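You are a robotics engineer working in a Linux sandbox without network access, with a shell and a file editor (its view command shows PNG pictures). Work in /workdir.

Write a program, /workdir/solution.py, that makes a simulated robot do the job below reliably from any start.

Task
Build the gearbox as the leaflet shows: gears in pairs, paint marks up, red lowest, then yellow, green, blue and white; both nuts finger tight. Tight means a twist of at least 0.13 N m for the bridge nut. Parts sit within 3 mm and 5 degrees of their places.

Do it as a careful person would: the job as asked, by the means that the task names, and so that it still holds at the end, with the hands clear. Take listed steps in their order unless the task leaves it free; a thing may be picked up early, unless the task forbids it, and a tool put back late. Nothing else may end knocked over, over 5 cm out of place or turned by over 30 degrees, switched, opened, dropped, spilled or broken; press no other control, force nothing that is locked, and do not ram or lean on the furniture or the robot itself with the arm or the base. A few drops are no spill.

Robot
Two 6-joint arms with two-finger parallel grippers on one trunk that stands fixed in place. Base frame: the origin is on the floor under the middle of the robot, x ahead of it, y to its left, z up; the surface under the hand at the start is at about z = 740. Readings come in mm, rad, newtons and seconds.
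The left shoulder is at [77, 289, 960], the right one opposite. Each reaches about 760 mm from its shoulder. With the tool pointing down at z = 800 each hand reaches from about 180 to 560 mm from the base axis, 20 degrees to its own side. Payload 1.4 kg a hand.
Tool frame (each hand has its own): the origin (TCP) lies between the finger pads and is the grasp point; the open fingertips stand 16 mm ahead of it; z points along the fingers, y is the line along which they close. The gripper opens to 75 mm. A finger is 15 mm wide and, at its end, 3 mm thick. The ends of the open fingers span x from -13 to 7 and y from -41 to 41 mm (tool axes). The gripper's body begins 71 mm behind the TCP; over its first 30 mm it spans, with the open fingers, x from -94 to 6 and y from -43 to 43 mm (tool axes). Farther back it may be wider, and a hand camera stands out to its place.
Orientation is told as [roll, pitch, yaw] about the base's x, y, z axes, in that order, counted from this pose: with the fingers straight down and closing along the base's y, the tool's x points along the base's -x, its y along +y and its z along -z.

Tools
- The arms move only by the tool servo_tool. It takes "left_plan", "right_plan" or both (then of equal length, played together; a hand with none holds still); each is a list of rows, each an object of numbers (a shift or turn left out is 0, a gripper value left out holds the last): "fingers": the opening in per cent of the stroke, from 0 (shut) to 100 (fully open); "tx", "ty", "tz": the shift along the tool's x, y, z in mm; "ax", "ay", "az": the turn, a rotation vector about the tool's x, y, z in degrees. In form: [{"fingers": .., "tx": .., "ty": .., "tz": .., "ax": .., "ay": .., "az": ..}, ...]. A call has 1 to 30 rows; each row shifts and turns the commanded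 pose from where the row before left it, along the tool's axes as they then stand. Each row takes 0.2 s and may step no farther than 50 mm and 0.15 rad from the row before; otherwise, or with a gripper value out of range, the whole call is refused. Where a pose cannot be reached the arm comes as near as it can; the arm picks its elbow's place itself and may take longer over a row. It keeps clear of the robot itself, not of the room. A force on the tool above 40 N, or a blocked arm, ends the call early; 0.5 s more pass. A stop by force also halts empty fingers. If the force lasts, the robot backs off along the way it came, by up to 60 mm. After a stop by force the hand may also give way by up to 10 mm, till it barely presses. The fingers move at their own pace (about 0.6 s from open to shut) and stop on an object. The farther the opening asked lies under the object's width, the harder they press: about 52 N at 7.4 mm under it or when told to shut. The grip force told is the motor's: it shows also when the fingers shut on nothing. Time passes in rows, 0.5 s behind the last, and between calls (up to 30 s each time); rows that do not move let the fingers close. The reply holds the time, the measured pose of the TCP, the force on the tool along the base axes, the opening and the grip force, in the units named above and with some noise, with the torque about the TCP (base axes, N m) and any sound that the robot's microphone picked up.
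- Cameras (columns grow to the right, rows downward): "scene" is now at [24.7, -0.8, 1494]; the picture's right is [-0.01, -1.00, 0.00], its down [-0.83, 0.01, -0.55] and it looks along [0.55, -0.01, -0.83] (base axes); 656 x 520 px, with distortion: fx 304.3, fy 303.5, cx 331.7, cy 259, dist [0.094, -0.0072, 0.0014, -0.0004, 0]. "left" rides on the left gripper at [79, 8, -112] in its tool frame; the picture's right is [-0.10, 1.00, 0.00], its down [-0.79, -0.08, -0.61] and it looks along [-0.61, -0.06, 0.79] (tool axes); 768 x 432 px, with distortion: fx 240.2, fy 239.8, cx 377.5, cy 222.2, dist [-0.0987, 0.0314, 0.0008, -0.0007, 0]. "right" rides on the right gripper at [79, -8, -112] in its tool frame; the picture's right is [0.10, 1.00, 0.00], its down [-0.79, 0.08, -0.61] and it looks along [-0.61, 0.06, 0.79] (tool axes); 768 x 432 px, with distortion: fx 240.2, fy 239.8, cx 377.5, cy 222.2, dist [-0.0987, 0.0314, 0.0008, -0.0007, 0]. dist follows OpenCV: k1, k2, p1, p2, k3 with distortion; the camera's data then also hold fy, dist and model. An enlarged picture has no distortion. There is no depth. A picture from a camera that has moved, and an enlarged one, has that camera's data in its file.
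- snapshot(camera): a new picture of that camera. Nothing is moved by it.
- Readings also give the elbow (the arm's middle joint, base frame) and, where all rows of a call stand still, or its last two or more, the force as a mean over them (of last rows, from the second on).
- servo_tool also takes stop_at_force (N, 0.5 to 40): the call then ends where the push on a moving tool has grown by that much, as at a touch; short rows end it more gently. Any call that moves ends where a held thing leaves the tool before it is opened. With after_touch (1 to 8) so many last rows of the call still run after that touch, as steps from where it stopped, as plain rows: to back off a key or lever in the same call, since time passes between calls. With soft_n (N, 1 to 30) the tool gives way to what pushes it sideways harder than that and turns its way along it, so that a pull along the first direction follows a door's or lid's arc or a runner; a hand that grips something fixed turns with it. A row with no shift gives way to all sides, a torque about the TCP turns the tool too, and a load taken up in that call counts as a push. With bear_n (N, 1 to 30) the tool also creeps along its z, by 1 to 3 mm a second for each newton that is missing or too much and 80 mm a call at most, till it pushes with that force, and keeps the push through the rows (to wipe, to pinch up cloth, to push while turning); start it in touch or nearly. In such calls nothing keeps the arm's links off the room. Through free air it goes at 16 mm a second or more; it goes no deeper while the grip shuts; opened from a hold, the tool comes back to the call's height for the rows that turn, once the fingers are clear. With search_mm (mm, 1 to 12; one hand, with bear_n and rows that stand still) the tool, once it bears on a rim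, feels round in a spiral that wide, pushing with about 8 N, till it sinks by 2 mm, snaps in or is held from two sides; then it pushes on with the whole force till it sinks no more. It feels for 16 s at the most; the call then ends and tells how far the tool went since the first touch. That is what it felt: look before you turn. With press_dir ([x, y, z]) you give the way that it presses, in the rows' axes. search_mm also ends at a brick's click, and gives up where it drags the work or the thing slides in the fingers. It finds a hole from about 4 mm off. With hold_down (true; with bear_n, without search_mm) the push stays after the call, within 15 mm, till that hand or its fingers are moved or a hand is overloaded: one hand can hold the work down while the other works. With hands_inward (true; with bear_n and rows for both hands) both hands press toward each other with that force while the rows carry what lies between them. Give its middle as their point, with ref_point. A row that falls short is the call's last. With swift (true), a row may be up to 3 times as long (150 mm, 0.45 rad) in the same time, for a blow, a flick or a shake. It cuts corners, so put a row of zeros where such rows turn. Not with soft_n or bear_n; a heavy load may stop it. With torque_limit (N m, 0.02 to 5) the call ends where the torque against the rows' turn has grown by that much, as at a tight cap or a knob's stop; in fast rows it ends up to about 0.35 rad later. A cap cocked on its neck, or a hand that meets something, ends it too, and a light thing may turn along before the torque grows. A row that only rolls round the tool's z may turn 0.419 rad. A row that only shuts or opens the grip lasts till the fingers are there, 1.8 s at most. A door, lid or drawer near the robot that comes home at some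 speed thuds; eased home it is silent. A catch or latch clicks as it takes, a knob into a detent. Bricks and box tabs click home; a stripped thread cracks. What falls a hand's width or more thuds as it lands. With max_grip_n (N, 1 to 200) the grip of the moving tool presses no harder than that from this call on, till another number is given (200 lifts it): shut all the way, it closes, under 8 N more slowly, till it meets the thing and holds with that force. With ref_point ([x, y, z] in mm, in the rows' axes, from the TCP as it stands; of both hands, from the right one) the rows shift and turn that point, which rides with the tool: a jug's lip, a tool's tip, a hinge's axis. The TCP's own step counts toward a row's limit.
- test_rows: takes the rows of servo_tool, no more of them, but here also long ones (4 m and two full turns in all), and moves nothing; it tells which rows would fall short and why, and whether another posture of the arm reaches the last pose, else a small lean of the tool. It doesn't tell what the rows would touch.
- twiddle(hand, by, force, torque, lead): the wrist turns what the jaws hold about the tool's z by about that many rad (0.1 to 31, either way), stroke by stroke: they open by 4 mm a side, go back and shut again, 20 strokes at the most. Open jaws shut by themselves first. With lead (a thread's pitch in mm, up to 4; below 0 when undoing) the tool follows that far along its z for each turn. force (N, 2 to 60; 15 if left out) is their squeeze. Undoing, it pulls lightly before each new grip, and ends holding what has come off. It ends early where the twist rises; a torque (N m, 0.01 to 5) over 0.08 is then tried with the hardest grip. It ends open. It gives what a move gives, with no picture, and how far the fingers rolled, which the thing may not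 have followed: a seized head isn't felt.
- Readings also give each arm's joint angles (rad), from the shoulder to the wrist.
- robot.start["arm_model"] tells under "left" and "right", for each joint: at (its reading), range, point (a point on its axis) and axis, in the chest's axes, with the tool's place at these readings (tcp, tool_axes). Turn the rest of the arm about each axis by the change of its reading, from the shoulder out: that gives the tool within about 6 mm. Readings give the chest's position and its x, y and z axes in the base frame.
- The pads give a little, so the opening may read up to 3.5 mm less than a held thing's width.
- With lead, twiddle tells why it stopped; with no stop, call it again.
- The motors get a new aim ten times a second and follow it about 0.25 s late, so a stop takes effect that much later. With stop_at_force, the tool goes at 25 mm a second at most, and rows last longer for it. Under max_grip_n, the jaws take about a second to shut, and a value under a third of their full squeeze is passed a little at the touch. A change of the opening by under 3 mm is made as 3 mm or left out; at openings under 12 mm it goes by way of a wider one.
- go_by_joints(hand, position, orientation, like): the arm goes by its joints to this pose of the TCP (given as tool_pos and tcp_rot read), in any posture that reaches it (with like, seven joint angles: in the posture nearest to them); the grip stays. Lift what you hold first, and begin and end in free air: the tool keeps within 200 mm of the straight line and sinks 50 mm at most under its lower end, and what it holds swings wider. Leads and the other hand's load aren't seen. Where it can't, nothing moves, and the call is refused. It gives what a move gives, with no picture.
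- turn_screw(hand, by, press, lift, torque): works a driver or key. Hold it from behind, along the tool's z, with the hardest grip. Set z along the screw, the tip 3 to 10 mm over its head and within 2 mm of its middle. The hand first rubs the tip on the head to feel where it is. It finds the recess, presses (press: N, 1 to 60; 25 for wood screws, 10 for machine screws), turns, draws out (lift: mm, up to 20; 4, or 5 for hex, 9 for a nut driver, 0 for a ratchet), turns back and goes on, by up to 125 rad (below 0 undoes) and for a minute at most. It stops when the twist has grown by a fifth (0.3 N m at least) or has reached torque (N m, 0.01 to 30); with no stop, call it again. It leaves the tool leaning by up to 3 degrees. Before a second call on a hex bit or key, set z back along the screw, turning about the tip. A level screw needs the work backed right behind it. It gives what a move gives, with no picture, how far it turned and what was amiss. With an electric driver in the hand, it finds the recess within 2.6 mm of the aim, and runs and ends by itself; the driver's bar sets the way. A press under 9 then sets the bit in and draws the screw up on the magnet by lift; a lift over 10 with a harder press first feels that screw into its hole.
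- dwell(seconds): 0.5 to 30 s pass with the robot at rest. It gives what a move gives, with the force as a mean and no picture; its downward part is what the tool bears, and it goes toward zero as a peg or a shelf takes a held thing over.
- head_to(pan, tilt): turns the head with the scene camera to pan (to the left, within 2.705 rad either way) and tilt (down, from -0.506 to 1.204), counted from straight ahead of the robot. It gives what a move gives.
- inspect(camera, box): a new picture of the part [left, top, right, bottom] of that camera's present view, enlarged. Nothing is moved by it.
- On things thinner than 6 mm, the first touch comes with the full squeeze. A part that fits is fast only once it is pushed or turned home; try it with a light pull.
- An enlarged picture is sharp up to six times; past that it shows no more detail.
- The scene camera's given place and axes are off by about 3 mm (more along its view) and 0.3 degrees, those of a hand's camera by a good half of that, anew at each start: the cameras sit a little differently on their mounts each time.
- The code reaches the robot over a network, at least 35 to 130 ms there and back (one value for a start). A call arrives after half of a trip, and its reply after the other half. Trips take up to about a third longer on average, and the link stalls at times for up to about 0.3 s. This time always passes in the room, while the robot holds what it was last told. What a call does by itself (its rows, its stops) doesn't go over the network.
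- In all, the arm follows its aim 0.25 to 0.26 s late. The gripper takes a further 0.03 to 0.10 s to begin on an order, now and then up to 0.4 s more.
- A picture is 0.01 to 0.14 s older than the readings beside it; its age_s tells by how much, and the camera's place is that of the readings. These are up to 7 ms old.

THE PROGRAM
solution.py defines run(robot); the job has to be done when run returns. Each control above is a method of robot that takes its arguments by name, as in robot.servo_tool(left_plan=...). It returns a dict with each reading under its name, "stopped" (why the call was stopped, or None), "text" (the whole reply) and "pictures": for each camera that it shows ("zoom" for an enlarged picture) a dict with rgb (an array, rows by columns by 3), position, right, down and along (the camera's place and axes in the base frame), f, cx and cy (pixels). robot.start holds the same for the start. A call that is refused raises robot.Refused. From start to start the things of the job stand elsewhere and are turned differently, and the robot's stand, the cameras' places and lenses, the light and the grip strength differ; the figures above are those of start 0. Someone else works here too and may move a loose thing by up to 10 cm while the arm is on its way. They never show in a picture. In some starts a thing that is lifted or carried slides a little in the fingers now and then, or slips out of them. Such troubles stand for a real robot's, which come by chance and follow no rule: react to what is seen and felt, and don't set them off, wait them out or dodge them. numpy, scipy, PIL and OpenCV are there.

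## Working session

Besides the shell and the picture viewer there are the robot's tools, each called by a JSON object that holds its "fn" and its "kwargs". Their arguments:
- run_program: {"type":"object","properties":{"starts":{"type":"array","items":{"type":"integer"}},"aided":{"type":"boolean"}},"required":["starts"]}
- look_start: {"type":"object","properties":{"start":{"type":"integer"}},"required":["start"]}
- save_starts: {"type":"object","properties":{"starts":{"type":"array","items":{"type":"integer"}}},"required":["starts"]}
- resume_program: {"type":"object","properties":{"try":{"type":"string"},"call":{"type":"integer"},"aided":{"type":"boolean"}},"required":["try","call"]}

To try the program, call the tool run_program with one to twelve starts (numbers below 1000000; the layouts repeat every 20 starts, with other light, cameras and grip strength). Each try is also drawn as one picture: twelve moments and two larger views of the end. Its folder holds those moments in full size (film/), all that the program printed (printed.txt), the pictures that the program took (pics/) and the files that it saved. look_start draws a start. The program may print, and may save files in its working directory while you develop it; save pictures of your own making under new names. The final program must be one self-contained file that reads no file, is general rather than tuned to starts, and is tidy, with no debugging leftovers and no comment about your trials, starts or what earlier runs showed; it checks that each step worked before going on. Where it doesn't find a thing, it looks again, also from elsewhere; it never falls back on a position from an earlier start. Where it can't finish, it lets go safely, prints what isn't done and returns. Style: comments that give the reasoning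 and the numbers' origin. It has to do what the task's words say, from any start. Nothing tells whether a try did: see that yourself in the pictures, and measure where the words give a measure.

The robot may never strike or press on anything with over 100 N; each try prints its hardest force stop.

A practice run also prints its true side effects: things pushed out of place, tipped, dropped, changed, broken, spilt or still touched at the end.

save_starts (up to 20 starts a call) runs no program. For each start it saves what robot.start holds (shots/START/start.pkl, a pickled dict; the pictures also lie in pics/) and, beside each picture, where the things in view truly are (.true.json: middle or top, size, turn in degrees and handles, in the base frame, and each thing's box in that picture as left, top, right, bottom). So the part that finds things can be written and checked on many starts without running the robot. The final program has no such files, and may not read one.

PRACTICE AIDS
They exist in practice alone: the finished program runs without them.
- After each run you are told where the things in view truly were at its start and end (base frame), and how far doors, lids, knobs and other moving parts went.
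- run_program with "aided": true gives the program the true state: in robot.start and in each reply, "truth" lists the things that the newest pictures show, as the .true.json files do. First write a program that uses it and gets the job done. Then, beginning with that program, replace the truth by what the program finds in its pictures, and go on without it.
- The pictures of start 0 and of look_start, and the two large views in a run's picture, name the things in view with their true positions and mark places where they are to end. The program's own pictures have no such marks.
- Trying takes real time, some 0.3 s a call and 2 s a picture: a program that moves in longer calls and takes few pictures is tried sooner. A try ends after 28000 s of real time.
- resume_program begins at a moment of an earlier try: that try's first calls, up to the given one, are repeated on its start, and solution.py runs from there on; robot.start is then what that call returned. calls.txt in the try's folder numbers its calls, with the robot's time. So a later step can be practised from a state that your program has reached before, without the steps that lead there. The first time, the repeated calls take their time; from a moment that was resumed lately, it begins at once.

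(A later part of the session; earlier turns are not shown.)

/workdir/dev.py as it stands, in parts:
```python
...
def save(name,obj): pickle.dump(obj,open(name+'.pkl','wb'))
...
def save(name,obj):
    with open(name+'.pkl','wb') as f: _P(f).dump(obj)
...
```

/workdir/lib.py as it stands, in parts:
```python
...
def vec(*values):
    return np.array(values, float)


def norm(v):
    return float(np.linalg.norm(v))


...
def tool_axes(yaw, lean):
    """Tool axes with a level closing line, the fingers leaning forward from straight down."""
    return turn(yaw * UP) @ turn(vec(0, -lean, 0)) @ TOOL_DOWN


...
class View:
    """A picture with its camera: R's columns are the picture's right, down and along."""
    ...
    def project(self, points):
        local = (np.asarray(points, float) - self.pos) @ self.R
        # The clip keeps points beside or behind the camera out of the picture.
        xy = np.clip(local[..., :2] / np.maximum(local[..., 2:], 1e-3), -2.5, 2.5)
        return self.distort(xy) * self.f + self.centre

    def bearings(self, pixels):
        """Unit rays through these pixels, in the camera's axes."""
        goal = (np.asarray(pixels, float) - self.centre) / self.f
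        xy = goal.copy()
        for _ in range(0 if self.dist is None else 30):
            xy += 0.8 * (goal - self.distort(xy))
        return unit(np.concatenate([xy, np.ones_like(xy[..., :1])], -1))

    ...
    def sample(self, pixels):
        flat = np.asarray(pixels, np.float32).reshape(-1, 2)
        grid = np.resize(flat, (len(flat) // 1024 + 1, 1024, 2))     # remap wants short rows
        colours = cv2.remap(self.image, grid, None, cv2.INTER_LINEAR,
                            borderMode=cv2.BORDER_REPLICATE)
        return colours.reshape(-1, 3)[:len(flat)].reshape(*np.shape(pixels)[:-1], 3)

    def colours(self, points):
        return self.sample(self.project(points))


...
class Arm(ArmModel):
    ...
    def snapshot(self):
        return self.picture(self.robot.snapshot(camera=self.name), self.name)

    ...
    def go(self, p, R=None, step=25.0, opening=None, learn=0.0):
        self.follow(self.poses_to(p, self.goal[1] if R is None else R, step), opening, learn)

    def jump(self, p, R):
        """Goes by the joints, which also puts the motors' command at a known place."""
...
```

```bash
cd /workdir && cat src/25_arm.py src/27_motion.py src/30_calibration.py
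```

```text
# An arm's errors, with how large each may be before any picture is taken: six joint offsets (the
# tool is told to be off by 2 to 6 degrees), the camera's shift and turn on its mount (told: 1.7 mm
# and 0.17 degrees), the give of joints 2 to 5 under their load, in rad per N m, and the play of
# joint 1, which bears no weight, so that its link trails the motor.
ERROR_SPREAD = np.r_[np.radians([3, 2, 2, 3, 3, 4]), [1.7] * 3, [0.003] * 3,
                     3e-4, 3e-4, 3e-3, 3e-3, 1.2e-3]
ERROR_GUESS = np.r_[np.zeros(12), 4e-4, 3e-4, 4e-3, 4e-3, 2.4e-3]
# What the model leaves unexplained in each joint from one posture to the next.
JOINT_SCATTER = np.radians([0.06, 0.04, 0.04, 0.05, 0.07, 0.07])


class Posture:
    """Motor angles, where link 1 lies in its play (-1 to 1), and the load (kg) in the hand."""

    def __init__(self, q, slack=0.0, load=0.0):
        self.q, self.slack, self.load = q, slack, load


class ArmModel:
    """Turns motor angles into the true pose of the tool and of its camera, and back."""

    def __init__(self, name, start):
        self.name = name
        self.chain = Chain(start["arm_model"][name], np.round(start["chest position"]))
        self.errors = ERROR_GUESS.copy()
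        self.lens = View(start["pictures"][name])
        p, R = self.chain.tcp, self.chain.R
        self.mount = R.T @ (self.lens.pos - p), R.T @ self.lens.R

    def deviation(self, posture):
        """Link angles minus motor angles."""
        give = np.r_[0, self.errors[12:16], 0] * self.chain.gravity(posture.q, posture.load)
        return self.errors[:6] + give + np.r_[posture.slack * self.errors[16], np.zeros(5)]

    def tool_pose(self, posture):
        return self.chain.pose(posture.q + self.deviation(posture))

    def true_mount(self):
        return self.mount[0] + self.errors[6:9], turn(self.errors[9:12]) @ self.mount[1]

    def camera_pose(self, posture):
        (p, R), (shift, axes) = self.tool_pose(posture), self.true_mount()
        return p + R @ shift, R @ axes

    def error_effects(self, posture):
        """How each of the errors shifts and turns the camera."""
        q = posture.q + self.deviation(posture)
        by_joint = self.chain.jacobian(q, self.camera_pose(posture)[0])
        by_load = by_joint * self.chain.gravity(posture.q, posture.load)
        return np.hstack([by_joint, np.kron(np.eye(2), self.chain.pose(q)[1]), by_load[:, 1:5],
                          by_joint[:, :1] * posture.slack])

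    def motor_angles(self, view, near):
        """The motor angles behind a picture: its camera data are finer than the joint readings."""
        R = view.R @ self.mount[1].T
        return self.chain.solve(view.pos - R @ self.mount[0], R, near)[0]

    def hand_mask(self):
        """White where a picture of this hand's camera is free of the hand itself."""
        mask = np.full(self.lens.rgb.shape[:2], 255, np.uint8)
        width, height = self.lens.size
        # The fingertips lie just above the picture's middle; the open hand widens below them.
        outline = np.array([[0.37, 0.38], [0.63, 0.38], [0.77, 0.68], [0.72, 1], [0.28, 1], [0.23, 0.68]])
        cv2.fillPoly(mask, [np.int32(outline * [width, height])], 0)
        return mask


# ------------------------------------------------------------------------------------------------
# Moving an arm to true poses.
# ------------------------------------------------------------------------------------------------
STROKE = 75.0                # the gripper's full opening
# How far each motor's aim must lead for the joint to slip, from hysteresis loops of small steps.
STICTION = vec(0.0032, 0.0096, 0.004, 0.004, 0.004, 0.004)
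ELBOW_OUT = vec(0.3, 0.6, 1.2, 1.0, 1.57, 0.0)      # an ordinary working posture, to solve from


def eased(count):
    """Fractions of a way for so many rows, gentle at both ends."""
    t = np.arange(1, count + 1) / count
    return t if count < 4 else (t + t * t * (3 - 2 * t) * 2) / 3


class Arm(ArmModel):
    def __init__(self, robot, name):
        super().__init__(name, robot.start)
        self.robot = robot
        self.side = 1 if name == "left" else -1
        self.posture = Posture(self.chain.q0)
        self.aim = self.chain.q0         # the motors' command, which the robot does not tell
        self.lead = np.zeros(6)          # the part of the command that overcomes friction
        self.bias = np.zeros(6)          # the part that makes up for what else holds the joints back
        self.read(robot.start)
        self.goal = self.tool_pose(self.posture)

    # -- readings
    def read(self, reply):
        """Takes in a reply.  Its joint angles are rounded to 0.1 degree; the TCP refines them."""
        value = lambda key: np.array(reply[f"{self.name}_{key}"], float)
        q = value("joint angles")[self.chain.moving]
        p, R = self.chain.pose(q)
        told = Rotation.from_euler("xyz", value("tcp_rot")).as_matrix() @ TOOL_DOWN
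        weight = np.r_[[1 / 0.05] * 3, [1 / 6e-4] * 9]
        J = np.vstack([self.chain.jacobian(q), np.eye(6)])
        miss = np.r_[value("tool_pos") - p, turn_of(told @ R.T), np.zeros(6)]
        self.moved_to(q + np.linalg.lstsq(weight[:, None] * J, weight * miss, rcond=None)[0])
        self.gap, self.force = float(value("finger_gap")), value("ft_force")
        self.torque, self.reply = value("torque"), reply

    def moved_to(self, q):
        slack = self.posture.slack - (q[0] - self.posture.q[0]) / max(self.errors[16], 1e-4)
        self.posture = Posture(q, np.clip(slack, -1, 1), self.posture.load)
        self.p, self.R = self.tool_pose(self.posture)

    def picture(self, reply, key):
        """A picture of this hand's camera, with the camera where it truly is."""
        view = View(reply["pictures"][key])
        self.moved_to(self.motor_angles(view, self.posture.q))
        view.pos, view.R = self.camera_pose(self.posture)
        return view

    def snapshot(self):
        return self.picture(self.robot.snapshot(camera=self.name), self.name)

    def enlarge(self, points):
        """An enlarged picture of the part of the view that holds these points."""
        self.lens.pos, self.lens.R = self.camera_pose(self.posture)
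        return self.picture(self.robot.inspect(camera=self.name, box=box_round(self.lens, points)), "zoom")

    # -- planning
    def links_for(self, p, R, near=None):
        """Link angles for a true pose, or None where the arm falls short or is nearly stretched."""
        q, miss = self.chain.solve(p, R, ELBOW_OUT if near is None else near)
        room = np.minimum(q - self.errors[:6] - self.chain.limits[:, 0],
                          self.chain.limits[:, 1] - q + self.errors[:6])
        return q if miss < 0.2 and np.all(room > vec(0.05, 0.05, 0.25, 0.05, 0.05, 0.04)) else None

    def poses_to(self, p, R, step, start=None):
        """Poses along a straight line from the last goal, about `step` apart."""
        p0, R0 = self.goal if start is None else start
        spin = turn_of(R @ R0.T)
        count = max(1, int(np.ceil(max(norm(p - p0) / step, norm(spin) / 0.08))))
        return [(p0 + t * (p - p0), turn(t * spin) @ R0) for t in eased(count)]

    def aims_for(self, poses):
        """Motor aims that bring the tool through these true poses, friction and play allowed for."""
        aims, slack, motors = [], self.posture.slack, self.posture.q
        links = motors + self.deviation(self.posture)
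        for p, R in poses:
            wanted = self.chain.solve(p, R, links)[0]
            way = np.sign(wanted - links) * (np.abs(wanted - links) > 6e-4)
            slack = -way[0] if way[0] else slack
            self.lead = np.where(way, way * STICTION, self.lead)
            links = wanted
            motors = wanted - self.deviation(Posture(motors, slack, self.posture.load))
            aims.append(motors + self.lead + self.bias)
        self.goal, self.way, self.expected = poses[-1], way, motors
        return aims

    def rows_for(self, aims, opening=None):
        """servo_tool rows that take the command through these motor aims."""
        rows = []
        for aim in aims:
            (p0, R0), (p1, R1) = self.chain.pose(self.aim), self.chain.pose(aim)
            spin = turn_of(R0.T @ R1)
            parts = int(max(norm(p1 - p0) / 48, norm(spin) / 0.145)) + 1
            for k in range(parts):
                shift = (R0 @ turn(spin * k / parts)).T @ (p1 - p0) / parts
                rows.append(dict(zip(("tx", "ty", "tz", "ax", "ay", "az"),
                                     map(float, np.r_[shift, np.degrees(spin / parts)]))))
            self.aim = aim
        if opening is not None:
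            rows[0]["fingers"] = float(np.clip(100 * opening / STROKE, 0, 100))
        return rows

    # -- moving
    def play(self, rows, **options):
        for first in range(0, len(rows), 30):
            reply = self.robot.servo_tool(**{self.name + "_plan": rows[first:first + 30]}, **options)
            self.read(reply)
            if reply["stopped"]:
                self.aim, self.goal = self.posture.q, (self.p, self.R)
                self.lead, self.bias = np.zeros(6), np.zeros(6)
                raise Trouble(f"the {self.name} arm was stopped: {reply['stopped']}")

    def follow(self, poses, opening=None, learn=0.0):
        """Goes through the poses.  In free air, `learn` feeds what it fell short into the bias."""
        self.play(self.rows_for(self.aims_for(poses), opening))
        self.bias = np.clip(self.bias + learn * (self.expected - self.posture.q), -0.04, 0.04)

    def go(self, p, R=None, step=25.0, opening=None, learn=0.0):
        self.follow(self.poses_to(p, self.goal[1] if R is None else R, step), opening, learn)

    def jump(self, p, R):
        """Goes by the joints, which also puts the motors' command at a known place."""
        orientation = Rotation.from_matrix(R @ TOOL_DOWN).as_euler("xyz")
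        self.read(self.robot.go_by_joints(hand=self.name, position=p.tolist(),
                                          orientation=orientation.tolist()))
        self.aim = self.chain.solve(p, R, self.posture.q)[0]
        self.lead, self.bias, self.goal = np.zeros(6), np.zeros(6), (self.p, self.R)


def box_round(view, points):
    """The box for an enlarged picture that holds these points: sharp up to six times."""
    pixels = view.project(points).reshape(-1, 2)
    low, high = pixels.min(0), pixels.max(0)
    half = np.minimum(np.maximum((high - low) / 2, view.size / 12), view.size / 2)
    middle = np.clip((low + high) / 2, half, view.size - half)
    return [int(x) for x in np.r_[middle - half, middle + half]]


# ------------------------------------------------------------------------------------------------
# Self-calibration: the hand cameras see the same corners of the room from many postures, and a
# bundle adjustment finds the joint offsets and camera mounts that make all pictures agree.
# ------------------------------------------------------------------------------------------------
def match_corners(views, masks):
    """SIFT corners followed over the pictures: picture index, track index and bearing of each."""
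    sift = cv2.SIFT_create(contrastThreshold=0.015)
    bearings, looks = [], []
    for view, mask in zip(views, masks):
        keys, look = sift.detectAndCompute(cv2.cvtColor(view.rgb, cv2.COLOR_RGB2GRAY), mask)
        # SIFT doubles the picture first, which shifts its corners by a quarter pixel.
        bearings.append(view.bearings(np.array([key.pt for key in keys]) - 0.25))
        looks.append(np.sqrt(look / look.sum(1, keepdims=True)))
    first = np.cumsum([0] + [len(b) for b in bearings])
    links = []
    for i in range(len(views)):
        for j in range(i):
            alike = looks[i] @ looks[j].T
            a, b = np.arange(len(alike)), alike.argmax(1)
            mutual, best = alike.argmax(0)[b] == a, alike[a, b]
            alike[a, b] = -1
            clear = mutual & (1 - best < 0.75 ** 2 * (1 - alike.max(1)))     # Lowe's ratio test
            a, b = a[clear], b[clear]
            if len(a) < 20:
                continue
            x, y = bearings[i][a], bearings[j][b]
            _, fits = cv2.findEssentialMat(x[:, :2] / x[:, 2:], y[:, :2] / y[:, 2:], np.eye(3),
                                           cv2.USAC_MAGSAC, 0.999, 1 / views[i].f[0])
            if fits is not None and fits.sum() >= 20:
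                links.append(np.c_[first[i] + a, first[j] + b][fits[:, 0] > 0])
    if not links:
        raise Trouble("the hand cameras show nothing to calibrate on")
    links = np.vstack(links)
    graph = sparse.coo_matrix((np.ones(len(links)), links.T), shape=(first[-1],) * 2)
    track = connected_components(graph, directed=False)[1]
    picture = np.repeat(np.arange(len(views)), np.diff(first))
    length = np.bincount(track)
    pictures_in = np.bincount(np.unique(np.c_[track, picture], axis=0)[:, 0])
    keep = ((length >= 3) & (length == pictures_in))[track]
    return picture[keep], np.unique(track[keep], return_inverse=True)[1], np.vstack(bearings)[keep]


def summed(index, values, count):
    total = np.zeros((count,) + values.shape[1:])
    np.add.at(total, index, values)
    return total


def triangulate(positions, rays, track):
    """The point nearest to each track's rays; rays that hardly cross give one 0.6 m away."""
    count = track.max() + 1
    across = np.eye(3) - rays[:, :, None] * rays[:, None, :]
    A = summed(track, across + 3e-4 * np.eye(3), count)
    b = summed(track, np.einsum("nij,nj->ni", across, positions) + 3e-4 * (positions + 600 * rays),
               count)
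    return np.linalg.solve(A, b[..., None])[..., 0]


def adjust_bundle(shots, picture, track, bearing):
    """Fits each arm's `errors` to its shots, a list of (arm, posture, view).

    The unknowns are the corners, each picture's own pose, and the arms' errors; each pose is tied
    to what its arm's model gives.  Returns the median miss of a corner in pixels.
    """
    arms = list(dict.fromkeys(arm for arm, _, _ in shots))
    n, m, count, size = len(shots), len(arms), track.max() + 1, len(ERROR_SPREAD)
    focal = shots[0][2].f[0]
    pos, R = map(np.array, zip(*[arm.camera_pose(posture) for arm, posture, _ in shots]))
    corners = None
    for scale in [20] * 5 + [5] * 5 + [2] * 3 + [0] + [2] * 4 + [0.5] * 12:    # px; 0: start anew
        rays = np.einsum("nij,nj->ni", R[picture], bearing)
        if corners is None or not scale:
            corners = triangulate(pos[picture], rays, track)
        if not scale:
            continue
        reach = corners[track] - pos[picture]
        length = np.linalg.norm(reach, axis=1)
        way = reach / length[:, None]
        miss = focal * (way - rays)
        weight = 1 / (scale ** 2 + np.sum(miss ** 2, 1))        # Cauchy: outliers count little
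        Jx = focal * (np.eye(3) - way[:, :, None] * way[:, None, :]) / length[:, None, None]
        Jc = np.concatenate([-Jx, focal * cross_matrix(rays)], 2)
        JxT, JcT = (weight[:, None, None] * J.transpose(0, 2, 1) for J in (Jx, Jc))
        depth = np.bincount(track, length) / np.bincount(track)
        Hx = summed(track, JxT @ Jx, count) + np.eye(3) * (4 / (scale * depth) ** 2)[:, None, None]
        gx = summed(track, np.einsum("nij,nj->ni", JxT, miss), count).ravel()
        rows, cols = np.broadcast_arrays(6 * picture[:, None, None] + np.arange(6)[:, None],
                                         3 * track[:, None, None] + np.arange(3))
        W = sparse.csr_matrix(((JcT @ Jx).ravel(), (rows.ravel(), cols.ravel())),
                              shape=(6 * n, 3 * count))
        Hx_inv = sparse.bsr_matrix((np.linalg.inv(Hx), np.arange(count), np.arange(count + 1)))

        # Normal equations with the corners eliminated, then the ties and the priors on top.
        H, g = np.zeros((6 * n + size * m,) * 2), np.zeros(6 * n + size * m)
        H[:6 * n, :6 * n] = (sparse.block_diag(list(summed(picture, JcT @ Jc, n)))
                             - W @ Hx_inv @ W.T).toarray()
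        g[:6 * n] = (summed(picture, np.einsum("nij,nj->ni", JcT, miss), n).ravel()
                     - W @ (Hx_inv @ gx))
        for i, (arm, posture, _) in enumerate(shots):
            model_pos, model_R = arm.camera_pose(posture)
            by_joint = arm.chain.jacobian(posture.q, model_pos)
            spread = by_joint * JOINT_SCATTER @ (by_joint * JOINT_SCATTER).T
            tie = np.linalg.inv(spread + np.diag(np.repeat([0.2, 3e-4], 3) ** 2))
            J = np.hstack([np.eye(6), -arm.error_effects(posture)])
            index = np.r_[6 * i + np.arange(6), 6 * n + size * arms.index(arm) + np.arange(size)]
            H[np.ix_(index, index)] += J.T @ tie @ J
            g[index] += J.T @ tie @ np.r_[pos[i] - model_pos, turn_of(R[i] @ model_R.T)]
        prior = np.tile(ERROR_SPREAD, m) ** -2.0
        H[6 * n:, 6 * n:] += np.diag(prior)
        g[6 * n:] += prior * np.concatenate([arm.errors - ERROR_GUESS for arm in arms])

        step = -np.linalg.solve(H, g)
        moves = step[:6 * n].reshape(n, 6)
        shift = -(Hx_inv @ (gx + W.T @ step[:6 * n])).reshape(-1, 3)
        corners += shift * np.minimum(1, 0.3 * depth / (np.linalg.norm(shift, axis=1) + 1e-9))[:, None]
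        pos, R = pos + moves[:, :3], Rotation.from_rotvec(moves[:, 3:]).as_matrix() @ R
        for arm, change in zip(arms, step[6 * n:].reshape(m, size)):
            arm.errors = arm.errors + change
    adjust_bundle.dev = (pos, R, corners, np.sqrt(np.diag(np.linalg.inv(H)))[6 * n:].reshape(m, size))  # DEV
    return float(np.median(np.linalg.norm(miss, axis=1)))


# The postures of the left arm's tour (the right one's are mirrored): x, y, z, yaw, lean, roll.
# They cover the reach in which the work is done and turn every joint widely, while neighbouring
# pictures still share most of their view.
TOUR = [(330, 250, 1000, -0.3, 0.0, 0.0), (400, 300, 995, -0.7, 0.2, 0.15),
        (480, 250, 995, -0.9, 0.45, 0.0), (510, 200, 995, -0.3, 0.5, -0.15),
        (460, 60, 1000, -0.55, 0.5, 0.0), (400, 20, 1000, 0.0, 0.35, 0.15),
        (350, 0, 995, 0.4, 0.15, 0.0), (330, 100, 1060, -0.2, 0.3, -0.2),
        (260, 150, 1000, -0.6, -0.1, 0.0), (270, 40, 900, 0.0, 0.1, 0.1),
        (290, 120, 860, -0.4, 0.4, 0.0), (280, 280, 860, -0.2, 0.1, -0.2),
        (300, 380, 900, -0.8, 0.3, 0.2), (300, 350, 1000, 0.2, 0.0, 0.0)]


def tour(arm, is_free):
    """Takes the arm round its tour and returns its shots.  Low postures need free room."""
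    shots = []
    for x, y, z, yaw, lean, roll in TOUR:
        p = vec(x, arm.side * y, z)
        while not is_free(p):
            p = p + 20 * UP
        arm.go(p, tool_axes(arm.side * yaw, lean) @ turn(vec(arm.side * roll, 0, 0)), step=35)
        view = arm.snapshot()
        shots.append((arm, arm.posture, view))
    return shots
```

```bash
cd /workdir && cat build.py dev.py off.py e3.py t8.py plot.py mont.py; ls runs; ls runs/009_start18 runs/009_start18/pics | head -80
```

```text
import sys,glob
def lib(upto=99):
    return ''.join(open(f).read() for f in sorted(glob.glob('/workdir/src/*.py')) if int(f.split('/')[-1][:2])<=upto)
if __name__=='__main__':
    open('/workdir/lib.py','w').write(lib())
    if len(sys.argv)>1: open('/workdir/solution.py','w').write(lib()+'\n'+open('/workdir/dev.py').read()+'\n'+open(sys.argv[1]).read())
import pickle, time, os
def save(name,obj): pickle.dump(obj,open(name+'.pkl','wb'))
np.set_printoptions(precision=2,suppress=True,linewidth=170)
def dump_arms(arms):
    return {a.name:{k:v for k,v in a.__dict__.items() if k not in('robot',)} for a in arms}
def load_arms(robot,d):
    out=[]
    for h in ('left','right'):
        a=Arm.__new__(Arm);a.__dict__.update(d[h]);a.robot=robot;a.read(robot.start) if h+'_tool_pos' in robot.start else None;out.append(a)
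    return out
import io
class _P(pickle.Pickler):
    def persistent_id(s,o):
        if type(o).__name__=='Robot' or type(o).__name__=='Spy': return 'robot'
    def reducer_override(s,o):
        if isinstance(o,type) or not (type(o).__name__ in globals() and globals()[type(o).__name__] is type(o)) or type(o).__module__.split('.')[0] in('numpy','scipy'): return NotImplemented
        d=dict(o.__dict__)
        if type(o).__name__=='View': d.pop('image')
        return (dict,(),None,None,iter([('__cls__',type(o).__name__),('d',d)]))
def save(name,obj):
    with open(name+'.pkl','wb') as f: _P(f).dump(obj)
def restore(path,robot=None):
    u=pickle.Unpickler(open(path,'rb'));u.persistent_load=lambda i:robot;memo={}
    def conv(o):
        if id(o) in memo: return memo[id(o)]
        if isinstance(o,dict) and '__cls__' in o:
            c=globals()[o['__cls__']];n=c.__new__(c);memo[id(o)]=n
            n.__dict__.update({k:conv(v) for k,v in o['d'].items()})
            if o['__cls__']=='View': n.image=n.rgb.astype(np.float32)
            return n
        if isinstance(o,dict): return {k:conv(v) for k,v in o.items()}
        if isinstance(o,(list,tuple)): return type(o)(conv(v) for v in o)
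        return o
    o=u.load();return conv(o)
exec(open('/workdir/lib.py').read()+open('/workdir/dev.py').read())
import glob,json,sys
from plot import *
def bgr(v): return (v.rgb if hasattr(v,'rgb') else np.clip(v,0,255).astype(np.uint8))[...,::-1].copy()
def last(name): return sorted(glob.glob('/workdir/runs/*/'+name))[-1]
TRUE={t['name']:t for t in json.load(open('/workdir/shots/0/pics/000_scene.true.json'))['things']}
def draw(im,v,P,col=(255,0,255),closed=False,s=1):
    uv=(v.project(P)+0.5)*s-0.5
    cv2.polylines(im,[np.int32(np.round(uv.reshape(-1,2)*16))],closed,col,1,cv2.LINE_AA,4)
def circ(c,r,n=60): return np.array(c,float)+r*heading(np.linspace(0,2*np.pi,n))
def run(robot):
    arms=[Arm(robot,h) for h in ('left','right')];L,Rr=arms
    park=lambda a: a.go(vec(270,a.side*450,1000),TOOL_DOWN,step=35)
    for a in arms: a.jump(vec(270,a.side*450,1000),TOOL_DOWN)
    shots=[]
    for a in arms: shots+=tour(a,lambda p:True);park(a)
    t=time.time()
    m=match_corners([x[2] for x in shots],[x[0].hand_mask() for x in shots])
    e=adjust_bundle(shots,*m);print(len(m[0]),e,time.time()-t)
    for k,a in enumerate(arms):
        x=a.errors;print(np.degrees(x[:6]),x[6:9],np.degrees(x[9:]));x=adjust_bundle.dev[3][k];print(' sd',np.degrees(x[:6]),x[6:9],np.degrees(x[9:]))
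        a.moved_to(a.posture.q);a.goal=(a.p,a.R)
    save('cal',(arms,shots,adjust_bundle.dev))
    V={}
    def cube(c,r): return np.array(c)+r*np.array([[i,j,k] for i in(-1,1) for j in(-1,1) for k in(-1,1)])
    def look(a,tag,p,yaw,lean,targets):
        a.go(vec(*p),tool_axes(yaw,lean),step=30)
        V[tag]=[a.snapshot()]+[a.enlarge(cube(c,r)) for c,r in targets]
    base=[([480,0,775],30),([480,-56,775],30),([480,80,920],15),([480,-140,920],15),([590,-28,760],70)]
    look(L,'l1',(400,330,1000),0,0,[([490,330,760],20),([420,310,760],20)])
    look(L,'l2',(400,330,830),0,0.1,[([490,330,760],15),([420,310,760],15)])
    look(L,'l3',(350,270,820),0.5,0.55,[([490,330,760],15),([420,310,760],15),([495,240,760],20)])
    look(L,'l3b',(350,270,1000),0,0,[])
    look(L,'l4',(440,20,990),-0.3,0.3,base)
    look(L,'l5',(340,20,900),0,0.3,base+[([360,65,756],20),([355,0,756],20)])
    look(L,'l6',(340,120,990),0,0.3,base)
    park(L)
    look(Rr,'r4',(440,-70,990),0.3,0.3,base)
    look(Rr,'r5',(340,-70,900),0,0.3,base)
    look(Rr,'r6',(330,-200,1000),1.57,0.6,[])
    L.go(vec(330,40,1000),tool_axes(0,0),step=30)
    V['side']=[Rr.snapshot(),Rr.enlarge(cube([350,40,1060],70)),Rr.enlarge(cube([330,40,1000],25))];V['sidepose']=(L.p,L.R)
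    L.go(L.goal[0],opening=0);L.go(L.goal[0]);Rr.read(L.reply)
    V['side0']=[Rr.snapshot(),Rr.enlarge(cube([350,40,1060],70)),Rr.enlarge(cube([330,40,1000],25))];V['sidepose0']=(L.p,L.R)
    V['tips0']=[L.snapshot(),L.enlarge(cube(L.p-16*UP,10))]
    L.go(L.goal[0],tool_axes(-1.57,0),opening=30)
    V['front']=[Rr.snapshot(),Rr.enlarge(cube([330,40,1060],70)),Rr.enlarge(cube([330,40,1000],25))];V['frontpose']=(L.p,L.R)
    V['tips30']=[L.snapshot(),L.enlarge(cube(L.p-16*UP,15))]
    save('views',V)
from off import *
from scipy.optimize import least_squares
V=restore('runs/009_start18/views.pkl')
def edge_pts(v,c,r,reach,arc=(0,2*np.pi)):
    a=np.linspace(*arc,72,endpoint=False);t=np.linspace(-reach,reach,41)
    P=c+(r+t)[None,:,None]*heading(a)[:,None];uv=v.project(P);col=v.sample(uv)
    g=cv2.GaussianBlur(np.linalg.norm(np.gradient(col,axis=1),axis=2),(5,1),1.5)
    k=g.argmax(1);ok=(k>0)&(k<40)&v.inside(uv[:,20])
    return uv[np.arange(len(a)),k][ok]
def fitc(views,c,r,reach=(2,1,0.6),fixz=False):
    x=np.r_[c,r].astype(float)
    for re in reach:
        E=[edge_pts(v,x[:3],x[3],re) for v in views]
        f=lambda y:np.r_[np.concatenate([np.linalg.norm((v.on_plane(e,y[2])-y[:3])[:,:2],axis=1)-y[3] for v,e in zip(views,E)]),(y[2]-c[2])*(100 if fixz else 1e-3)]
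        s=least_squares(f,x,loss='cauchy',f_scale=0.25);x=s.x
    return x,np.median(np.abs(s.fun))
def tri(obs):
    P=np.array([v.pos for v,uv in obs]);D=np.array([v.R@v.bearings(np.array(uv,float)) for v,uv in obs])
    M=np.eye(3)-D[:,:,None]*D[:,None];X=np.linalg.solve(M.sum(0),np.einsum('nij,nj->i',M,P));return X,np.linalg.norm(np.einsum('nij,nj->ni',M,X-P),axis=1)
def top(v,c,half,res):
    g=np.arange(-half,half+1e-6,res);return v.colours(np.array(c)+np.stack(np.broadcast_arrays(-g[:,None],-g[None],0),-1))
def prof(v,c,rmax):
    r=np.arange(0,rmax,0.1);p=np.median(v.colours(c+r[:,None,None]*heading(np.linspace(0,6.28,90))[None]),1)
    g=np.linalg.norm(np.gradient(p,axis=0),axis=1);return [(round(r[i],1),int(np.gradient(p.sum(1))[i])) for i in range(1,len(r)-1) if g[i]>g[i-1] and g[i]>=g[i+1] and g[i]>2.0]
if __name__=='__main__':
    px=lambda x,y,i,j:((x-614*i)/0.8,(y-348*j)/0.8)
    b1=tri([(V['l4'][1],px(376,487,0,1)),(V['l5'][1],px(1624,512,2,1))]);b2=tri([(V['l4'][1],px(203,568,0,1)),(V['l5'][1],px(1407,537,2,1))]);print(b1,b2)
    for c,r in ((b1[0],16.5),(b2[0],19)):
        print(prof(V['l4'][1],c,30))
    ims=[bgr(top(V['l4'][1],b1[0],30,0.15)),bgr(top(V['r4'][2],b2[0],30,0.15))]
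    for k in ('l4','l6','r4','r5'): ims+=[cv2.resize(bgr(V[k][i]),None,fx=0.5,fy=0.5,interpolation=cv2.INTER_AREA) for i in(3,4,5)]
    grid(ims[2:],3)
import numpy as np, cv2
COL=[(200,0,0),(0,0,220),(0,150,0),(0,140,220),(160,0,160),(90,90,90)]
def panel(series,w=300,h=240,title='',line=False):
    im=np.full((h,w,3),255,np.uint8)
    X=np.concatenate([s[0] for s in series]);Y=np.concatenate([s[1] for s in series])
    x0,x1,y0,y1=X.min(),X.max()+1e-9,Y.min(),Y.max()+1e-9
    f=lambda x,y:(int(10+(x-x0)/(x1-x0)*(w-20)),int(h-20-(y-y0)/(y1-y0)*(h-50)))
    if x0<0<x1: cv2.line(im,f(0,y0),f(0,y1),(200,200,200))
    if y0<0<y1: cv2.line(im,f(x0,0),f(x1,0),(200,200,200))
    for s,c in zip(series,COL*4):
        p=[f(x,y) for x,y in zip(*s)]
        for a in p: cv2.circle(im,a,2,c,-1)
        if line: cv2.polylines(im,[np.array(p)],False,c)
    cv2.putText(im,'%s y %.3g..%.3g'%(title,y0,y1),(4,14),0,0.45,(0,0,0));cv2.putText(im,'x %.3g..%.3g'%(x0,x1),(4,h-4),0,0.45,(0,0,0))
    cv2.rectangle(im,(0,0),(w-1,h-1),(0,0,0))
    return im
def grid(ims,cols,out='/workdir/pics/m.png'):
    h=max(i.shape[0] for i in ims);w=max(i.shape[1] for i in ims)
    ims=[cv2.copyMakeBorder(i,0,h-i.shape[0],0,w-i.shape[1],0) for i in ims]
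    ims=list(ims)+[0*ims[0]]*((-len(ims))%cols)
    cv2.imwrite(out,np.vstack([np.hstack(ims[i:i+cols]) for i in range(0,len(ims),cols)]))
import sys
from PIL import Image
def mont(files,out,cols,scale=1.0):
    ims=[Image.open(f).convert('RGB') for f in files]
    ims=[i.resize((int(i.width*scale),int(i.height*scale)),Image.LANCZOS) for i in ims]
    w=max(i.width for i in ims);h=max(i.height for i in ims)
    rows=(len(ims)+cols-1)//cols
    W=Image.new('RGB',(w*cols,h*rows))
    for k,i in enumerate(ims): W.paste(i,((k%cols)*w,(k//cols)*h))
    W.save(out)
if __name__=='__main__':
    mont(sys.argv[4:],sys.argv[1],int(sys.argv[2]),float(sys.argv[3]))
002_start1
003_start18
004_start18
005_start18
006_start18
007_start18
008_start18
009_start18
runs/009_start18:
cal.pkl
calls.txt
film
film.png
pics
printed.txt
solution.py
views.pkl

runs/009_start18/pics:
000_left.json
000_left.png
000_right.json
000_right.png
000_scene.json
000_scene.png
004_left.json
004_left.png
007_left.json
007_left.png
009_left.json
009_left.png
011_left.json
011_left.png
014_left.json
014_left.png
016_left.json
016_left.png
018_left.json
018_left.png
021_left.json
021_left.png
023_left.json
023_left.png
025_left.json
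025_left.png
028_left.json
028_left.png
030_left.json
030_left.png
032_left.json
032_left.png
035_left.json
035_left.png
038_right.json
038_right.png
041_right.json
041_right.png
043_right.json
043_right.png
045_right.json
045_right.png
048_right.json
048_right.png
050_right.json
050_right.png
052_right.json
052_right.png
055_right.json
055_right.png
057_right.json
057_right.png
059_right.json
059_right.png
062_right.json
062_right.png
064_right.json
064_right.png
066_right.json
066_right.png
069_right.json
069_right.png
073_left.json
073_left.png
074_zoom.json
074_zoom.png
075_zoom.json
075_zoom.png
077_left.json
```

View /workdir/start0/pics/000_scene.png

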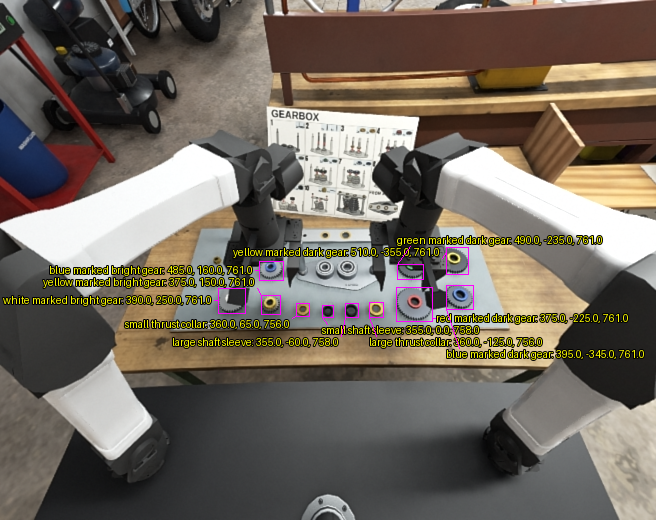

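```bash
cd /workdir && ls runs/003_start18/pics; cat runs/009_start18/pics/073_left.json; echo; cat runs/009_start18/pics/074_zoom.json; echo; cat t9.py t10.py; cat shots/0/pics/000_scene.true.json | head -c 1500
```

```text
000_left.json
000_left.png
000_right.json
000_right.png
000_scene.json
000_scene.png
001_zoom.json
001_zoom.png
002_zoom.json
002_zoom.png
003_zoom.json
003_zoom.png
004_zoom.json
004_zoom.png
005_zoom.json
005_zoom.png
006_zoom.json
006_zoom.png
007_zoom.json
007_zoom.png
008_zoom.json
008_zoom.png
009_zoom.json
009_zoom.png
010_zoom.json
010_zoom.png
011_zoom.json
011_zoom.png
012_zoom.json
012_zoom.png
013_zoom.json
013_zoom.png
014_zoom.json
014_zoom.png
015_zoom.json
015_zoom.png
{"position": [322.0, 319.6, 1113.6], "right": [0.0723, 0.9972, 0.0197], "down": [0.7649, -0.0682, 0.6405], "along": [0.6401, -0.0313, -0.7677], "f": 240.2, "cx": 377.5, "cy": 222.2, "fy": 239.8, "dist": [-0.0987, 0.0314, 0.0008, -0.0007, 0], "model": "radial", "age_s": 0.046}
{"position": [322.1, 319.5, 1113.6], "right": [0.0725, 0.9972, 0.0195], "down": [0.765, -0.0682, 0.6404], "along": [0.64, -0.0315, -0.7678], "f": 1409.2, "cx": 344.2, "cy": 530.4, "age_s": 0.016}
from t8 import *
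px=lambda x,y,i,j:((x-384*i)*2,(y-218*j)*2)
s1=tri([(V['l4'][3],px(201,93,0,0)),(V['l6'][3],px(208,322,0,1)),(V['r4'][3],px(205,541,0,2))]);print('stud1',s1)
s2=tri([(V['l4'][4],px(641,99,1,0)),(V['l6'][4],px(635,326,1,1)),(V['r4'][4],px(671,581,1,2))]);print('stud2',s2)
print('top1',fitc([V['l4'][3],V['r4'][3]],s1[0],3.6,(1,.6,.4)),'top2',fitc([V['l4'][4],V['r4'][4]],s2[0],3.6,(1,.6,.4)))
for dz in (22,25,28): print('shoulder',fitc([V['l4'][3],V['l6'][3],V['r4'][3]],s1[0]-dz*UP,10,(1.5,1,.6)),fitc([V['l4'][4],V['l6'][4],V['r4'][4]],s2[0]-dz*UP,10,(1.5,1,.6)))
for c,r in ((vec(474,22,777),17.4),(vec(474,-38.5,777),19.7)):
    for vs in ([V['l4'][1],V['l5'][1],V['l6'][5]],[V['r4'][1],V['r5'][1]]): print('bearing',fitc(vs,c,r,(2,1.5,1,.6)))
for nm,a,b,r in (('hole1',px(1073,85,2,0),px(1043,587,2,2),6),('bush1',px(1015,105,2,0),px(997,572,2,2),13.5),('bush2',px(964,124,2,0),px(947,556,2,2),16),('hole2',px(908,146,2,0),None,6)):
    if b is None: c=tri([(V['l4'][5],a),(V['l6'][5],px(907,345,2,1))])[0];vs=[V['l4'][5],V['l6'][5]]
    else: c=tri([(V['l4'][5],a),(V['r4'][5],b)])[0];vs=[V['l4'][5],V['r4'][5]]
    print(nm,fitc(vs,c,r,(2,1.5,1)))
for nm,vs,r in (('green marked bright gear',[V['l4'][5],V['r4'][3],V['r4'][5]],15),('white marked dark gear',[V['l4'][5],V['r4'][4],V['r4'][5]],17.5)):
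    print(nm,TRUE[nm]['centre'],fitc(vs,np.r_[TRUE[nm]['centre'][:2],771],r,(3,2,1,.6)))
from off import *
V=restore('runs/009_start18/views.pkl')
for k in ('l1','l4','l5','l6','r4','r5'):
    raw=V[k][0]
    for z in V[k][1:]:
        # render zoom into raw's pixels, blur-match, and find the shift
        c=raw.project(z.pos+300*z.R@z.bearings(z.size/2));s=z.f[0]/raw.f[0];h=(z.size/2/s*0.7).astype(int)
        g=np.stack(np.meshgrid(np.arange(-h[0],h[0]),np.arange(-h[1],h[1])),-1)+np.round(c)
        if not raw.inside(g).all(): continue
        a=raw.sample(g).mean(2);z.image=cv2.GaussianBlur(z.image,(0,0),s*0.9)
        b=z.colours(raw.pos+300*raw.bearings(g)@raw.R.T).mean(2)
        W=np.eye(2,3,dtype=np.float32)
        try: cc,W=cv2.findTransformECC(b,a,W,cv2.MOTION_TRANSLATION)
        except: continue
        print(k,'%.1f'%s,c.round(),W[:,2],'%.3f'%cc,(z.pos-raw.pos), 1e3*turn_of(z.R@raw.R.T))
{"time_s": 0.0, "things": [{"name": "thin gear shaft", "centre": [590.0, 225.0, 829.0], "size": [17.0, 17.0, 155.0], "yaw": -90.0, "tilt": 0, "foot_top_z": [752.0, 907.0]}, {"name": "small thrust collar", "centre": [360.0, 65.0, 756.0], "size": [33.0, 33.0, 8.0], "yaw": -90.0, "tilt": 0, "foot_top_z": [752.0, 760.0], "box": [296, 303, 309, 316]}, {"name": "red marked bright gear", "centre": [495.0, 240.0, 761.0], "size": [34.0, 34.0, 19.0], "yaw": -90.0, "tilt": 0, "foot_top_z": [752.0, 771.0]}, {"name": "yellow marked bright gear", "centre": [375.0, 150.0, 761.0], "size": [42.0, 42.0, 19.0], "yaw": -90.0, "tilt": 0, "foot_top_z": [752.0, 771.0], "box": [261, 295, 280, 314]}, {"name": "green marked bright gear", "centre": [585.0, 150.0, 761.0], "size": [50.0, 50.0, 19.0], "yaw": -90.0, "tilt": 0, "foot_top_z": [752.0, 771.0]}, {"name": "blue marked bright gear", "centre": [485.0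, 160.0, 761.0], "size": [58.0, 58.0, 19.0], "yaw": -90.0, "tilt": 0, "foot_top_z": [752.0, 771.0], "box": [259, 261, 283, 280]}, {"name": "white marked bright gear", "centre": [390.0, 250.0, 761.0], "size": [66.0, 66.0, 19.0], "yaw": -90.0, "tilt": 0, "foot_top_z": [752.0, 771.0], "box": [218, 288, 245, 313]}, {"name": "small shaft sleeve", "centre": [355.0, 0.0, 758.0], "size": [28.0, 28.0, 12.0], "yaw": -90.0, "tilt": 0, "foot_top_z": [752.0, 764.0], "box": [322, 305, 333, 317]}, {"name": "thick gear shaft", "centre": [590.0, -295.0, 829.0], "size": [22.0, 22.0, 155.0], "yaw": -90.0, "tilt": 0, "foo
```

```bash
cd /workdir && python build.py && python t10.py; cat runs/009_start18/calls.txt | sed -n 70,90p | cut -c1-200; cat runs/003_start18/calls.txt | cut -c1-200; for i in 000_scene 001_zoom 002_zoom 003_zoom; do cat runs/003_start18/pics/$i.json; echo; done
```

```text
l1 5.9 [384. 169.] [-1.25 -0.47] 0.791 [ 0.09 -0.02 -0.  ] [-0.17  0.14  0.14]
l1 5.7 [365. 126.] [-0.31 -0.56] 0.957 [ 0.1  -0.02 -0.  ] [-0.29  0.28  0.13]
l4 4.8 [368.  96.] [-0.6 -0.4] 0.922 [ 0.  0. -0.] [-0.11  0.02 -0.13]
l4 5.1 [326. 111.] [-0.56 -0.57] 0.961 [ 0.02 -0.08  0.09] [-0.22 -0.01 -0.2 ]
l4 5.6 [463. 149.] [-0.69 -1.04] 0.959 [ 0.02 -0.08  0.1 ] [-0.22  0.02 -0.28]
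l4 5.6 [252. 216.] [-0.53 -0.39] 0.972 [ 0.02 -0.08  0.1 ] [-0.24 -0.02 -0.33]
l4 3.0 [377. 152.] [-0.63 -0.58] 0.970 [ 0.02 -0.08  0.1 ] [-0.24 -0.02 -0.33]
l5 5.9 [368. 199.] [-0.89 -0.43] 0.950 [-0.1 -0.  -0.2] [ 0.18  0.22 -0.11]
l5 5.9 [325. 203.] [-0.94 -0.22] 0.974 [-0.1 -0.  -0.2] [ 0.19  0.28 -0.23]
l5 5.6 [454. 306.] [-0.38 -0.16] 0.988 [-0.1 -0.  -0.2] [ 0.19  0.35 -0.28]
l5 5.4 [240. 315.] [-0.52 -0.09] 0.994 [-0.2  -0.01 -0.19] [ 0.24  0.35 -0.3 ]
l5 3.8 [353. 232.] [-0.65 -0.59] 0.984 [-0.2  -0.01 -0.2 ] [ 0.21  0.35 -0.34]
l5 5.4 [424. 104.] [-1.84 -0.47] 0.962 [-0.2  -0.01 -0.2 ] [ 0.21  0.35 -0.39]
l5 5.5 [352. 105.] [-1.32  0.01] 0.976 [-0.2  -0.01 -0.2 ] [ 0.21  0.35 -0.39]
l6 5.7 [302. 164.] [-1.28 -0.44] 0.889 [0.18 0.5  0.1 ] [-0.27 -0.34  0.34]
l6 5.6 [268. 167.] [-1.25 -0.34] 0.930 [0.27 0.51 0.1 ] [-0.06 -0.41  0.7 ]
l6 5.9 [350. 240.] [-1.17 -0.93] 0.987 [0.28 0.51 0.1 ] [ 0.06 -0.48  0.78]
l6 5.3 [189. 251.] [-1.33 -0.15] 0.965 [0.32 0.45 0.  ] [ 0.15 -0.49  1.08]
l6 4.1 [301. 200.] [-1.12 -0.59] 0.980 [0.33 0.46 0.  ] [ 0.15 -0.57  1.09]
r4 5.1 [422. 111.] [-0.65 -0.59] 0.891 [-0.01  0.21  0.  ] [ 0.21 -0.15  0.32]
r4 4.8 [379.  95.] [-0.94 -0.5 ] 0.904 [-0.    0.21  0.  ] [ 0.31 -0.27  0.43]
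r4 5.6 [495. 215.] [-1.03 -0.82] 0.977 [-0.01  0.21  0.1 ] [ 0.44 -0.36  0.45]
r4 5.5 [275. 144.] [-0.84 -0.94] 0.959 [-0.01  0.21  0.1 ] [ 0.44 -0.36  0.45]
r4 3.0 [371. 153.] [-0.95 -0.76] 0.970 [-0.01  0.31  0.1 ] [ 0.46 -0.39  0.44]
r5 5.9 [423. 202.] [-0.83 -0.64] 0.980 [-0.  0. -0.] [-0.1   0.28  0.09]
r5 5.9 [380. 199.] [-0.99 -0.71] 0.964 [ 0.  0. -0.] [-0.12  0.42  0.2 ]
r5 5.4 [504. 315.] [-0.81 -0.57] 0.977 [ 0.    0.   -0.01] [-0.21  0.53  0.23]
r5 5.6 [288. 305.] [-0.46 -0.36] 0.975 [ 0.    0.   -0.01] [-0.21  0.56  0.28]
r5 3.8 [395. 233.] [-0.74 -0.76] 0.981 [ 0.    0.   -0.01] [-0.21  0.56  0.28]
70 82.9 s snapshot
71 83.0 s inspect
72 83.0 s inspect
73 83.2 s inspect
74 85.8 s servo_tool
75 85.8 s snapshot
76 88.2 s servo_tool
77 88.3 s snapshot
78 88.4 s inspect
79 88.4 s inspect
80 88.5 s inspect
81 88.6 s inspect
82 88.7 s inspect
83 90.2 s servo_tool
84 90.3 s snapshot
85 90.4 s inspect
86 90.5 s inspect
87 90.5 s inspect
88 90.6 s inspect
89 90.7 s inspect
90 90.8 s inspect
1 0.1 s inspect
2 0.2 s inspect
3 0.2 s inspect
4 0.3 s inspect
5 0.4 s inspect
6 0.4 s inspect
7 0.5 s inspect
8 0.6 s inspect
9 0.7 s inspect
10 0.7 s inspect
11 0.8 s inspect
12 0.9 s inspect
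13 0.9 s inspect
14 1.0 s inspect
15 1.1 s inspect
{"position": [29.3, -10.6, 1500.7], "right": [-0.1389, -0.9903, 0.0], "down": [-0.7699, 0.108, -0.6289], "along": [0.6228, -0.0873, -0.7775], "f": 278.1, "cx": 331.7, "cy": 259.0, "fy": 277.3, "dist": [0.094, -0.0072, 0.0014, -0.0004, 0], "model": "radial", "age_s": 0.031}
{"position": [29.3, -10.5, 1500.7], "right": [-0.1387, -0.9903, 0.0], "down": [-0.77, 0.1078, -0.6289], "along": [0.6228, -0.0872, -0.7775], "f": 1214.8, "cx": 429.1, "cy": 433.4, "age_s": 0.044}
{"position": [29.3, -10.6, 1500.7], "right": [-0.1387, -0.9903, 0.0], "down": [-0.77, 0.1078, -0.6289], "along": [0.6228, -0.0872, -0.7775], "f": 2791.9, "cx": 832.8, "cy": 760.7, "age_s": 0.024}
{"position": [29.3, -10.6, 1500.7], "right": [-0.1387, -0.9903, 0.0], "down": [-0.77, 0.1078, -0.6289], "along": [0.6228, -0.0872, -0.7775], "f": 2787.8, "cx": 793.0, "cy": 571.0, "age_s": 0.028}
```

```bash
cd /workdir && cat > t11.py <<'E'
from off import *
def load(p):
    d=json.load(open(p+'.json'));d['rgb']=cv2.imread(p+'.png')[...,::-1].copy();return View(d)
raw=load('runs/003_start18/pics/000_scene')
for i in range(1,16):
    z=load('runs/003_start18/pics/%03d_zoom'%i)
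    if norm(z.pos-raw.pos)>5: print('other');continue
    c=raw.project(z.pos+300*z.R@z.bearings(z.size/2));s=z.f[0]/raw.f[0];h=(z.size/2/s*0.7).astype(int)
    g=np.stack(np.meshgrid(np.arange(-h[0],h[0]),np.arange(-h[1],h[1])),-1)+np.round(c)
    z.image=cv2.GaussianBlur(z.image,(0,0),s*0.7);o=[]
    for ch in range(3):
        a=raw.sample(g)[...,ch].copy()
        b=z.colours(raw.pos+300*raw.bearings(g)@raw.R.T)[...,ch].copy()
        W=np.eye(2,3,dtype=np.float32)
        try: cc,W=cv2.findTransformECC(b,a,W,cv2.MOTION_TRANSLATION)
        except: continue
        o.append(W[:,2])
    print(i,z.size,'%.1f'%s,c.round(),np.array(o).ravel(),'%.3f'%cc)
E
python t11.py
```

```text
1 [656. 521.] 4.4 [308. 219.] [-0.2  -0.26 -0.2  -0.27 -0.22 -0.25] 0.980
2 [656. 521.] 10.0 [281. 209.] [-0.34 -0.45 -0.32 -0.46 -0.33 -0.42] 0.899
3 [656. 521.] 10.0 [285. 228.] [-0.33 -0.4  -0.33 -0.39 -0.35 -0.38] 0.912
4 [656. 521.] 10.1 [307. 207.] [-0.34 -0.36 -0.38 -0.4  -0.37 -0.4 ] 0.880
5 [656. 521.] 10.0 [309. 226.] [-0.28 -0.37 -0.27 -0.35 -0.29 -0.36] 0.942
6 [656. 521.] 10.1 [333. 205.] [-0.32 -0.35 -0.32 -0.38 -0.31 -0.39] 0.889
7 [656. 521.] 10.0 [333. 223.] [-0.37 -0.34 -0.35 -0.33 -0.34 -0.33] 0.933
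8 [656. 521.] 4.8 [317. 293.] [-0.22 -0.4  -0.24 -0.36 -0.22 -0.36] 0.960
9 [656. 521.] 10.1 [317. 296.] [-0.3  -0.45 -0.3  -0.43 -0.26 -0.44] 0.829
10 [656. 521.] 6.6 [314. 270.] [-0.42 -0.28 -0.43 -0.28 -0.43 -0.27] 0.946
11 [656. 521.] 4.1 [227. 308.] [-0.27 -0.4  -0.27 -0.37 -0.3  -0.34] 0.975
12 [656. 521.] 4.0 [395. 287.] [-0.2  -0.34 -0.2  -0.35 -0.18 -0.32] 0.979
13 [656. 521.] 6.0 [322. 333.] [-0.18 -0.28 -0.12 -0.26 -0.01 -0.27] 0.974
14 [656. 521.] 7.5 [229. 266.] [-0.38 -0.35 -0.4  -0.35 -0.4  -0.35] 0.970
15 [656. 521.] 7.4 [394. 248.] [-0.34 -0.37 -0.27 -0.4  -0.24 -0.38] 0.966
```

```bash
cd /workdir && cat > e4.py <<'E'
def run(robot):
    arms=[Arm(robot,h) for h in ('left','right')];V={}
    for a in arms:
        a.jump(vec(340,a.side*200,950),tool_axes(0,0.2))
        a.go(vec(350,a.side*150,900),tool_axes(-0.3*a.side,0.3))
        o=[View(robot.snapshot(camera=a.name)['pictures'][a.name])]
        robot.dwell(seconds=3)
        o.append(View(robot.snapshot(camera=a.name)['pictures'][a.name]))
        for box in ([0,0,768,432],[192,0,576,216],[256,40,512,184],[320,80,448,152],[321,81,449,153],[100,80,228,152],[540,80,668,152],[0,100,256,244]):
            o.append(View(robot.inspect(camera=a.name,box=box)['pictures']['zoom']))
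        o.append(View(robot.snapshot(camera=a.name)['pictures'][a.name]))
        V[a.name]=o
    save('views',V)
E
python build.py e4.py
```

```text
(no output)
```

{"fn": "run_program", "kwargs": {"starts": [18]}}

```text
start 18: the program ran to its end; ended at 15 s after 28 calls; force stops 0; side effects: none; picture: runs/010_start18/film.png
truly, at the start (base frame, mm): thin gear shaft middle [590.0, 225.0, 829.0], turned -90.0 degrees; small thrust collar middle [360.0, 65.0, 756.0], turned -90.0 degrees; red marked bright gear middle [495.0, 240.0, 761.0], turned -90.0 degrees; yellow marked bright gear middle [375.0, 150.0, 761.0], turned -90.0 degrees; green marked bright gear middle [585.0, 150.0, 761.0], turned -90.0 degrees; blue marked bright gear middle [485.0, 160.0, 761.0], turned -90.0 degrees; white marked bright gear middle [390.0, 250.0, 761.0], turned -90.0 degrees; small shaft sleeve middle [355.0, 0.0, 758.0], turned -90.0 degrees; thick gear shaft middle [590.0, -295.0, 829.0], turned -90.0 degrees; large thrust collar middle [360.0, -125.0, 756.0], turned -90.0 degrees; red marked dark gear middle [375.0, -225.0, 761.0], turned -90.0 degrees; yellow marked dark gear middle [510.0, -355.0, 761.0], turned -90.0 degrees; green marked dark gear middle [490.0, -235.0, 761.0], turned -90.0 degrees; blue marked dark gear middle [395.0, -345.0, 761.0], turned -90.0 degrees; white marked dark gear middle [587.0, -210.0, 761.0], turned -90.0 degrees; large shaft sleeve middle [355.0, -60.0, 758.0], turned -90.0 degrees
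truly, at the end (base frame, mm): small thrust collar middle [360.0, 65.0, 756.0], turned -90.0 degrees; red marked bright gear middle [495.0, 240.0, 761.0], turned -90.0 degrees; yellow marked bright gear middle [375.0, 150.0, 761.0], turned -90.0 degrees; green marked bright gear middle [585.0, 150.0, 761.0], turned -90.0 degrees; blue marked bright gear middle [485.0, 160.0, 761.0], turned -90.0 degrees; white marked bright gear middle [390.0, 250.0, 761.0], turned -90.0 degrees; small shaft sleeve middle [355.0, 0.0, 758.0], turned -90.0 degrees; thick gear shaft middle [590.0, -295.0, 829.0], turned -90.0 degrees; large thrust collar middle [360.0, -125.0, 756.0], turned -90.0 degrees; red marked dark gear middle [375.0, -225.0, 761.0], turned -90.0 degrees; yellow marked dark gear middle [510.0, -355.0, 761.0], turned -90.0 degrees; green marked dark gear middle [490.0, -235.0, 761.0], turned -90.0 degrees; blue marked dark gear middle [395.0, -345.0, 761.0], turned -90.0 degrees; white marked dark gear middle [587.0, -210.0, 761.0], turned -90.0 degrees; large shaft sleeve middle [355.0, -60.0, 758.0], turned -90.0 degrees; bearing bridge middle [600.0, -30.0, 758.0], turned -90.0 degrees
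```

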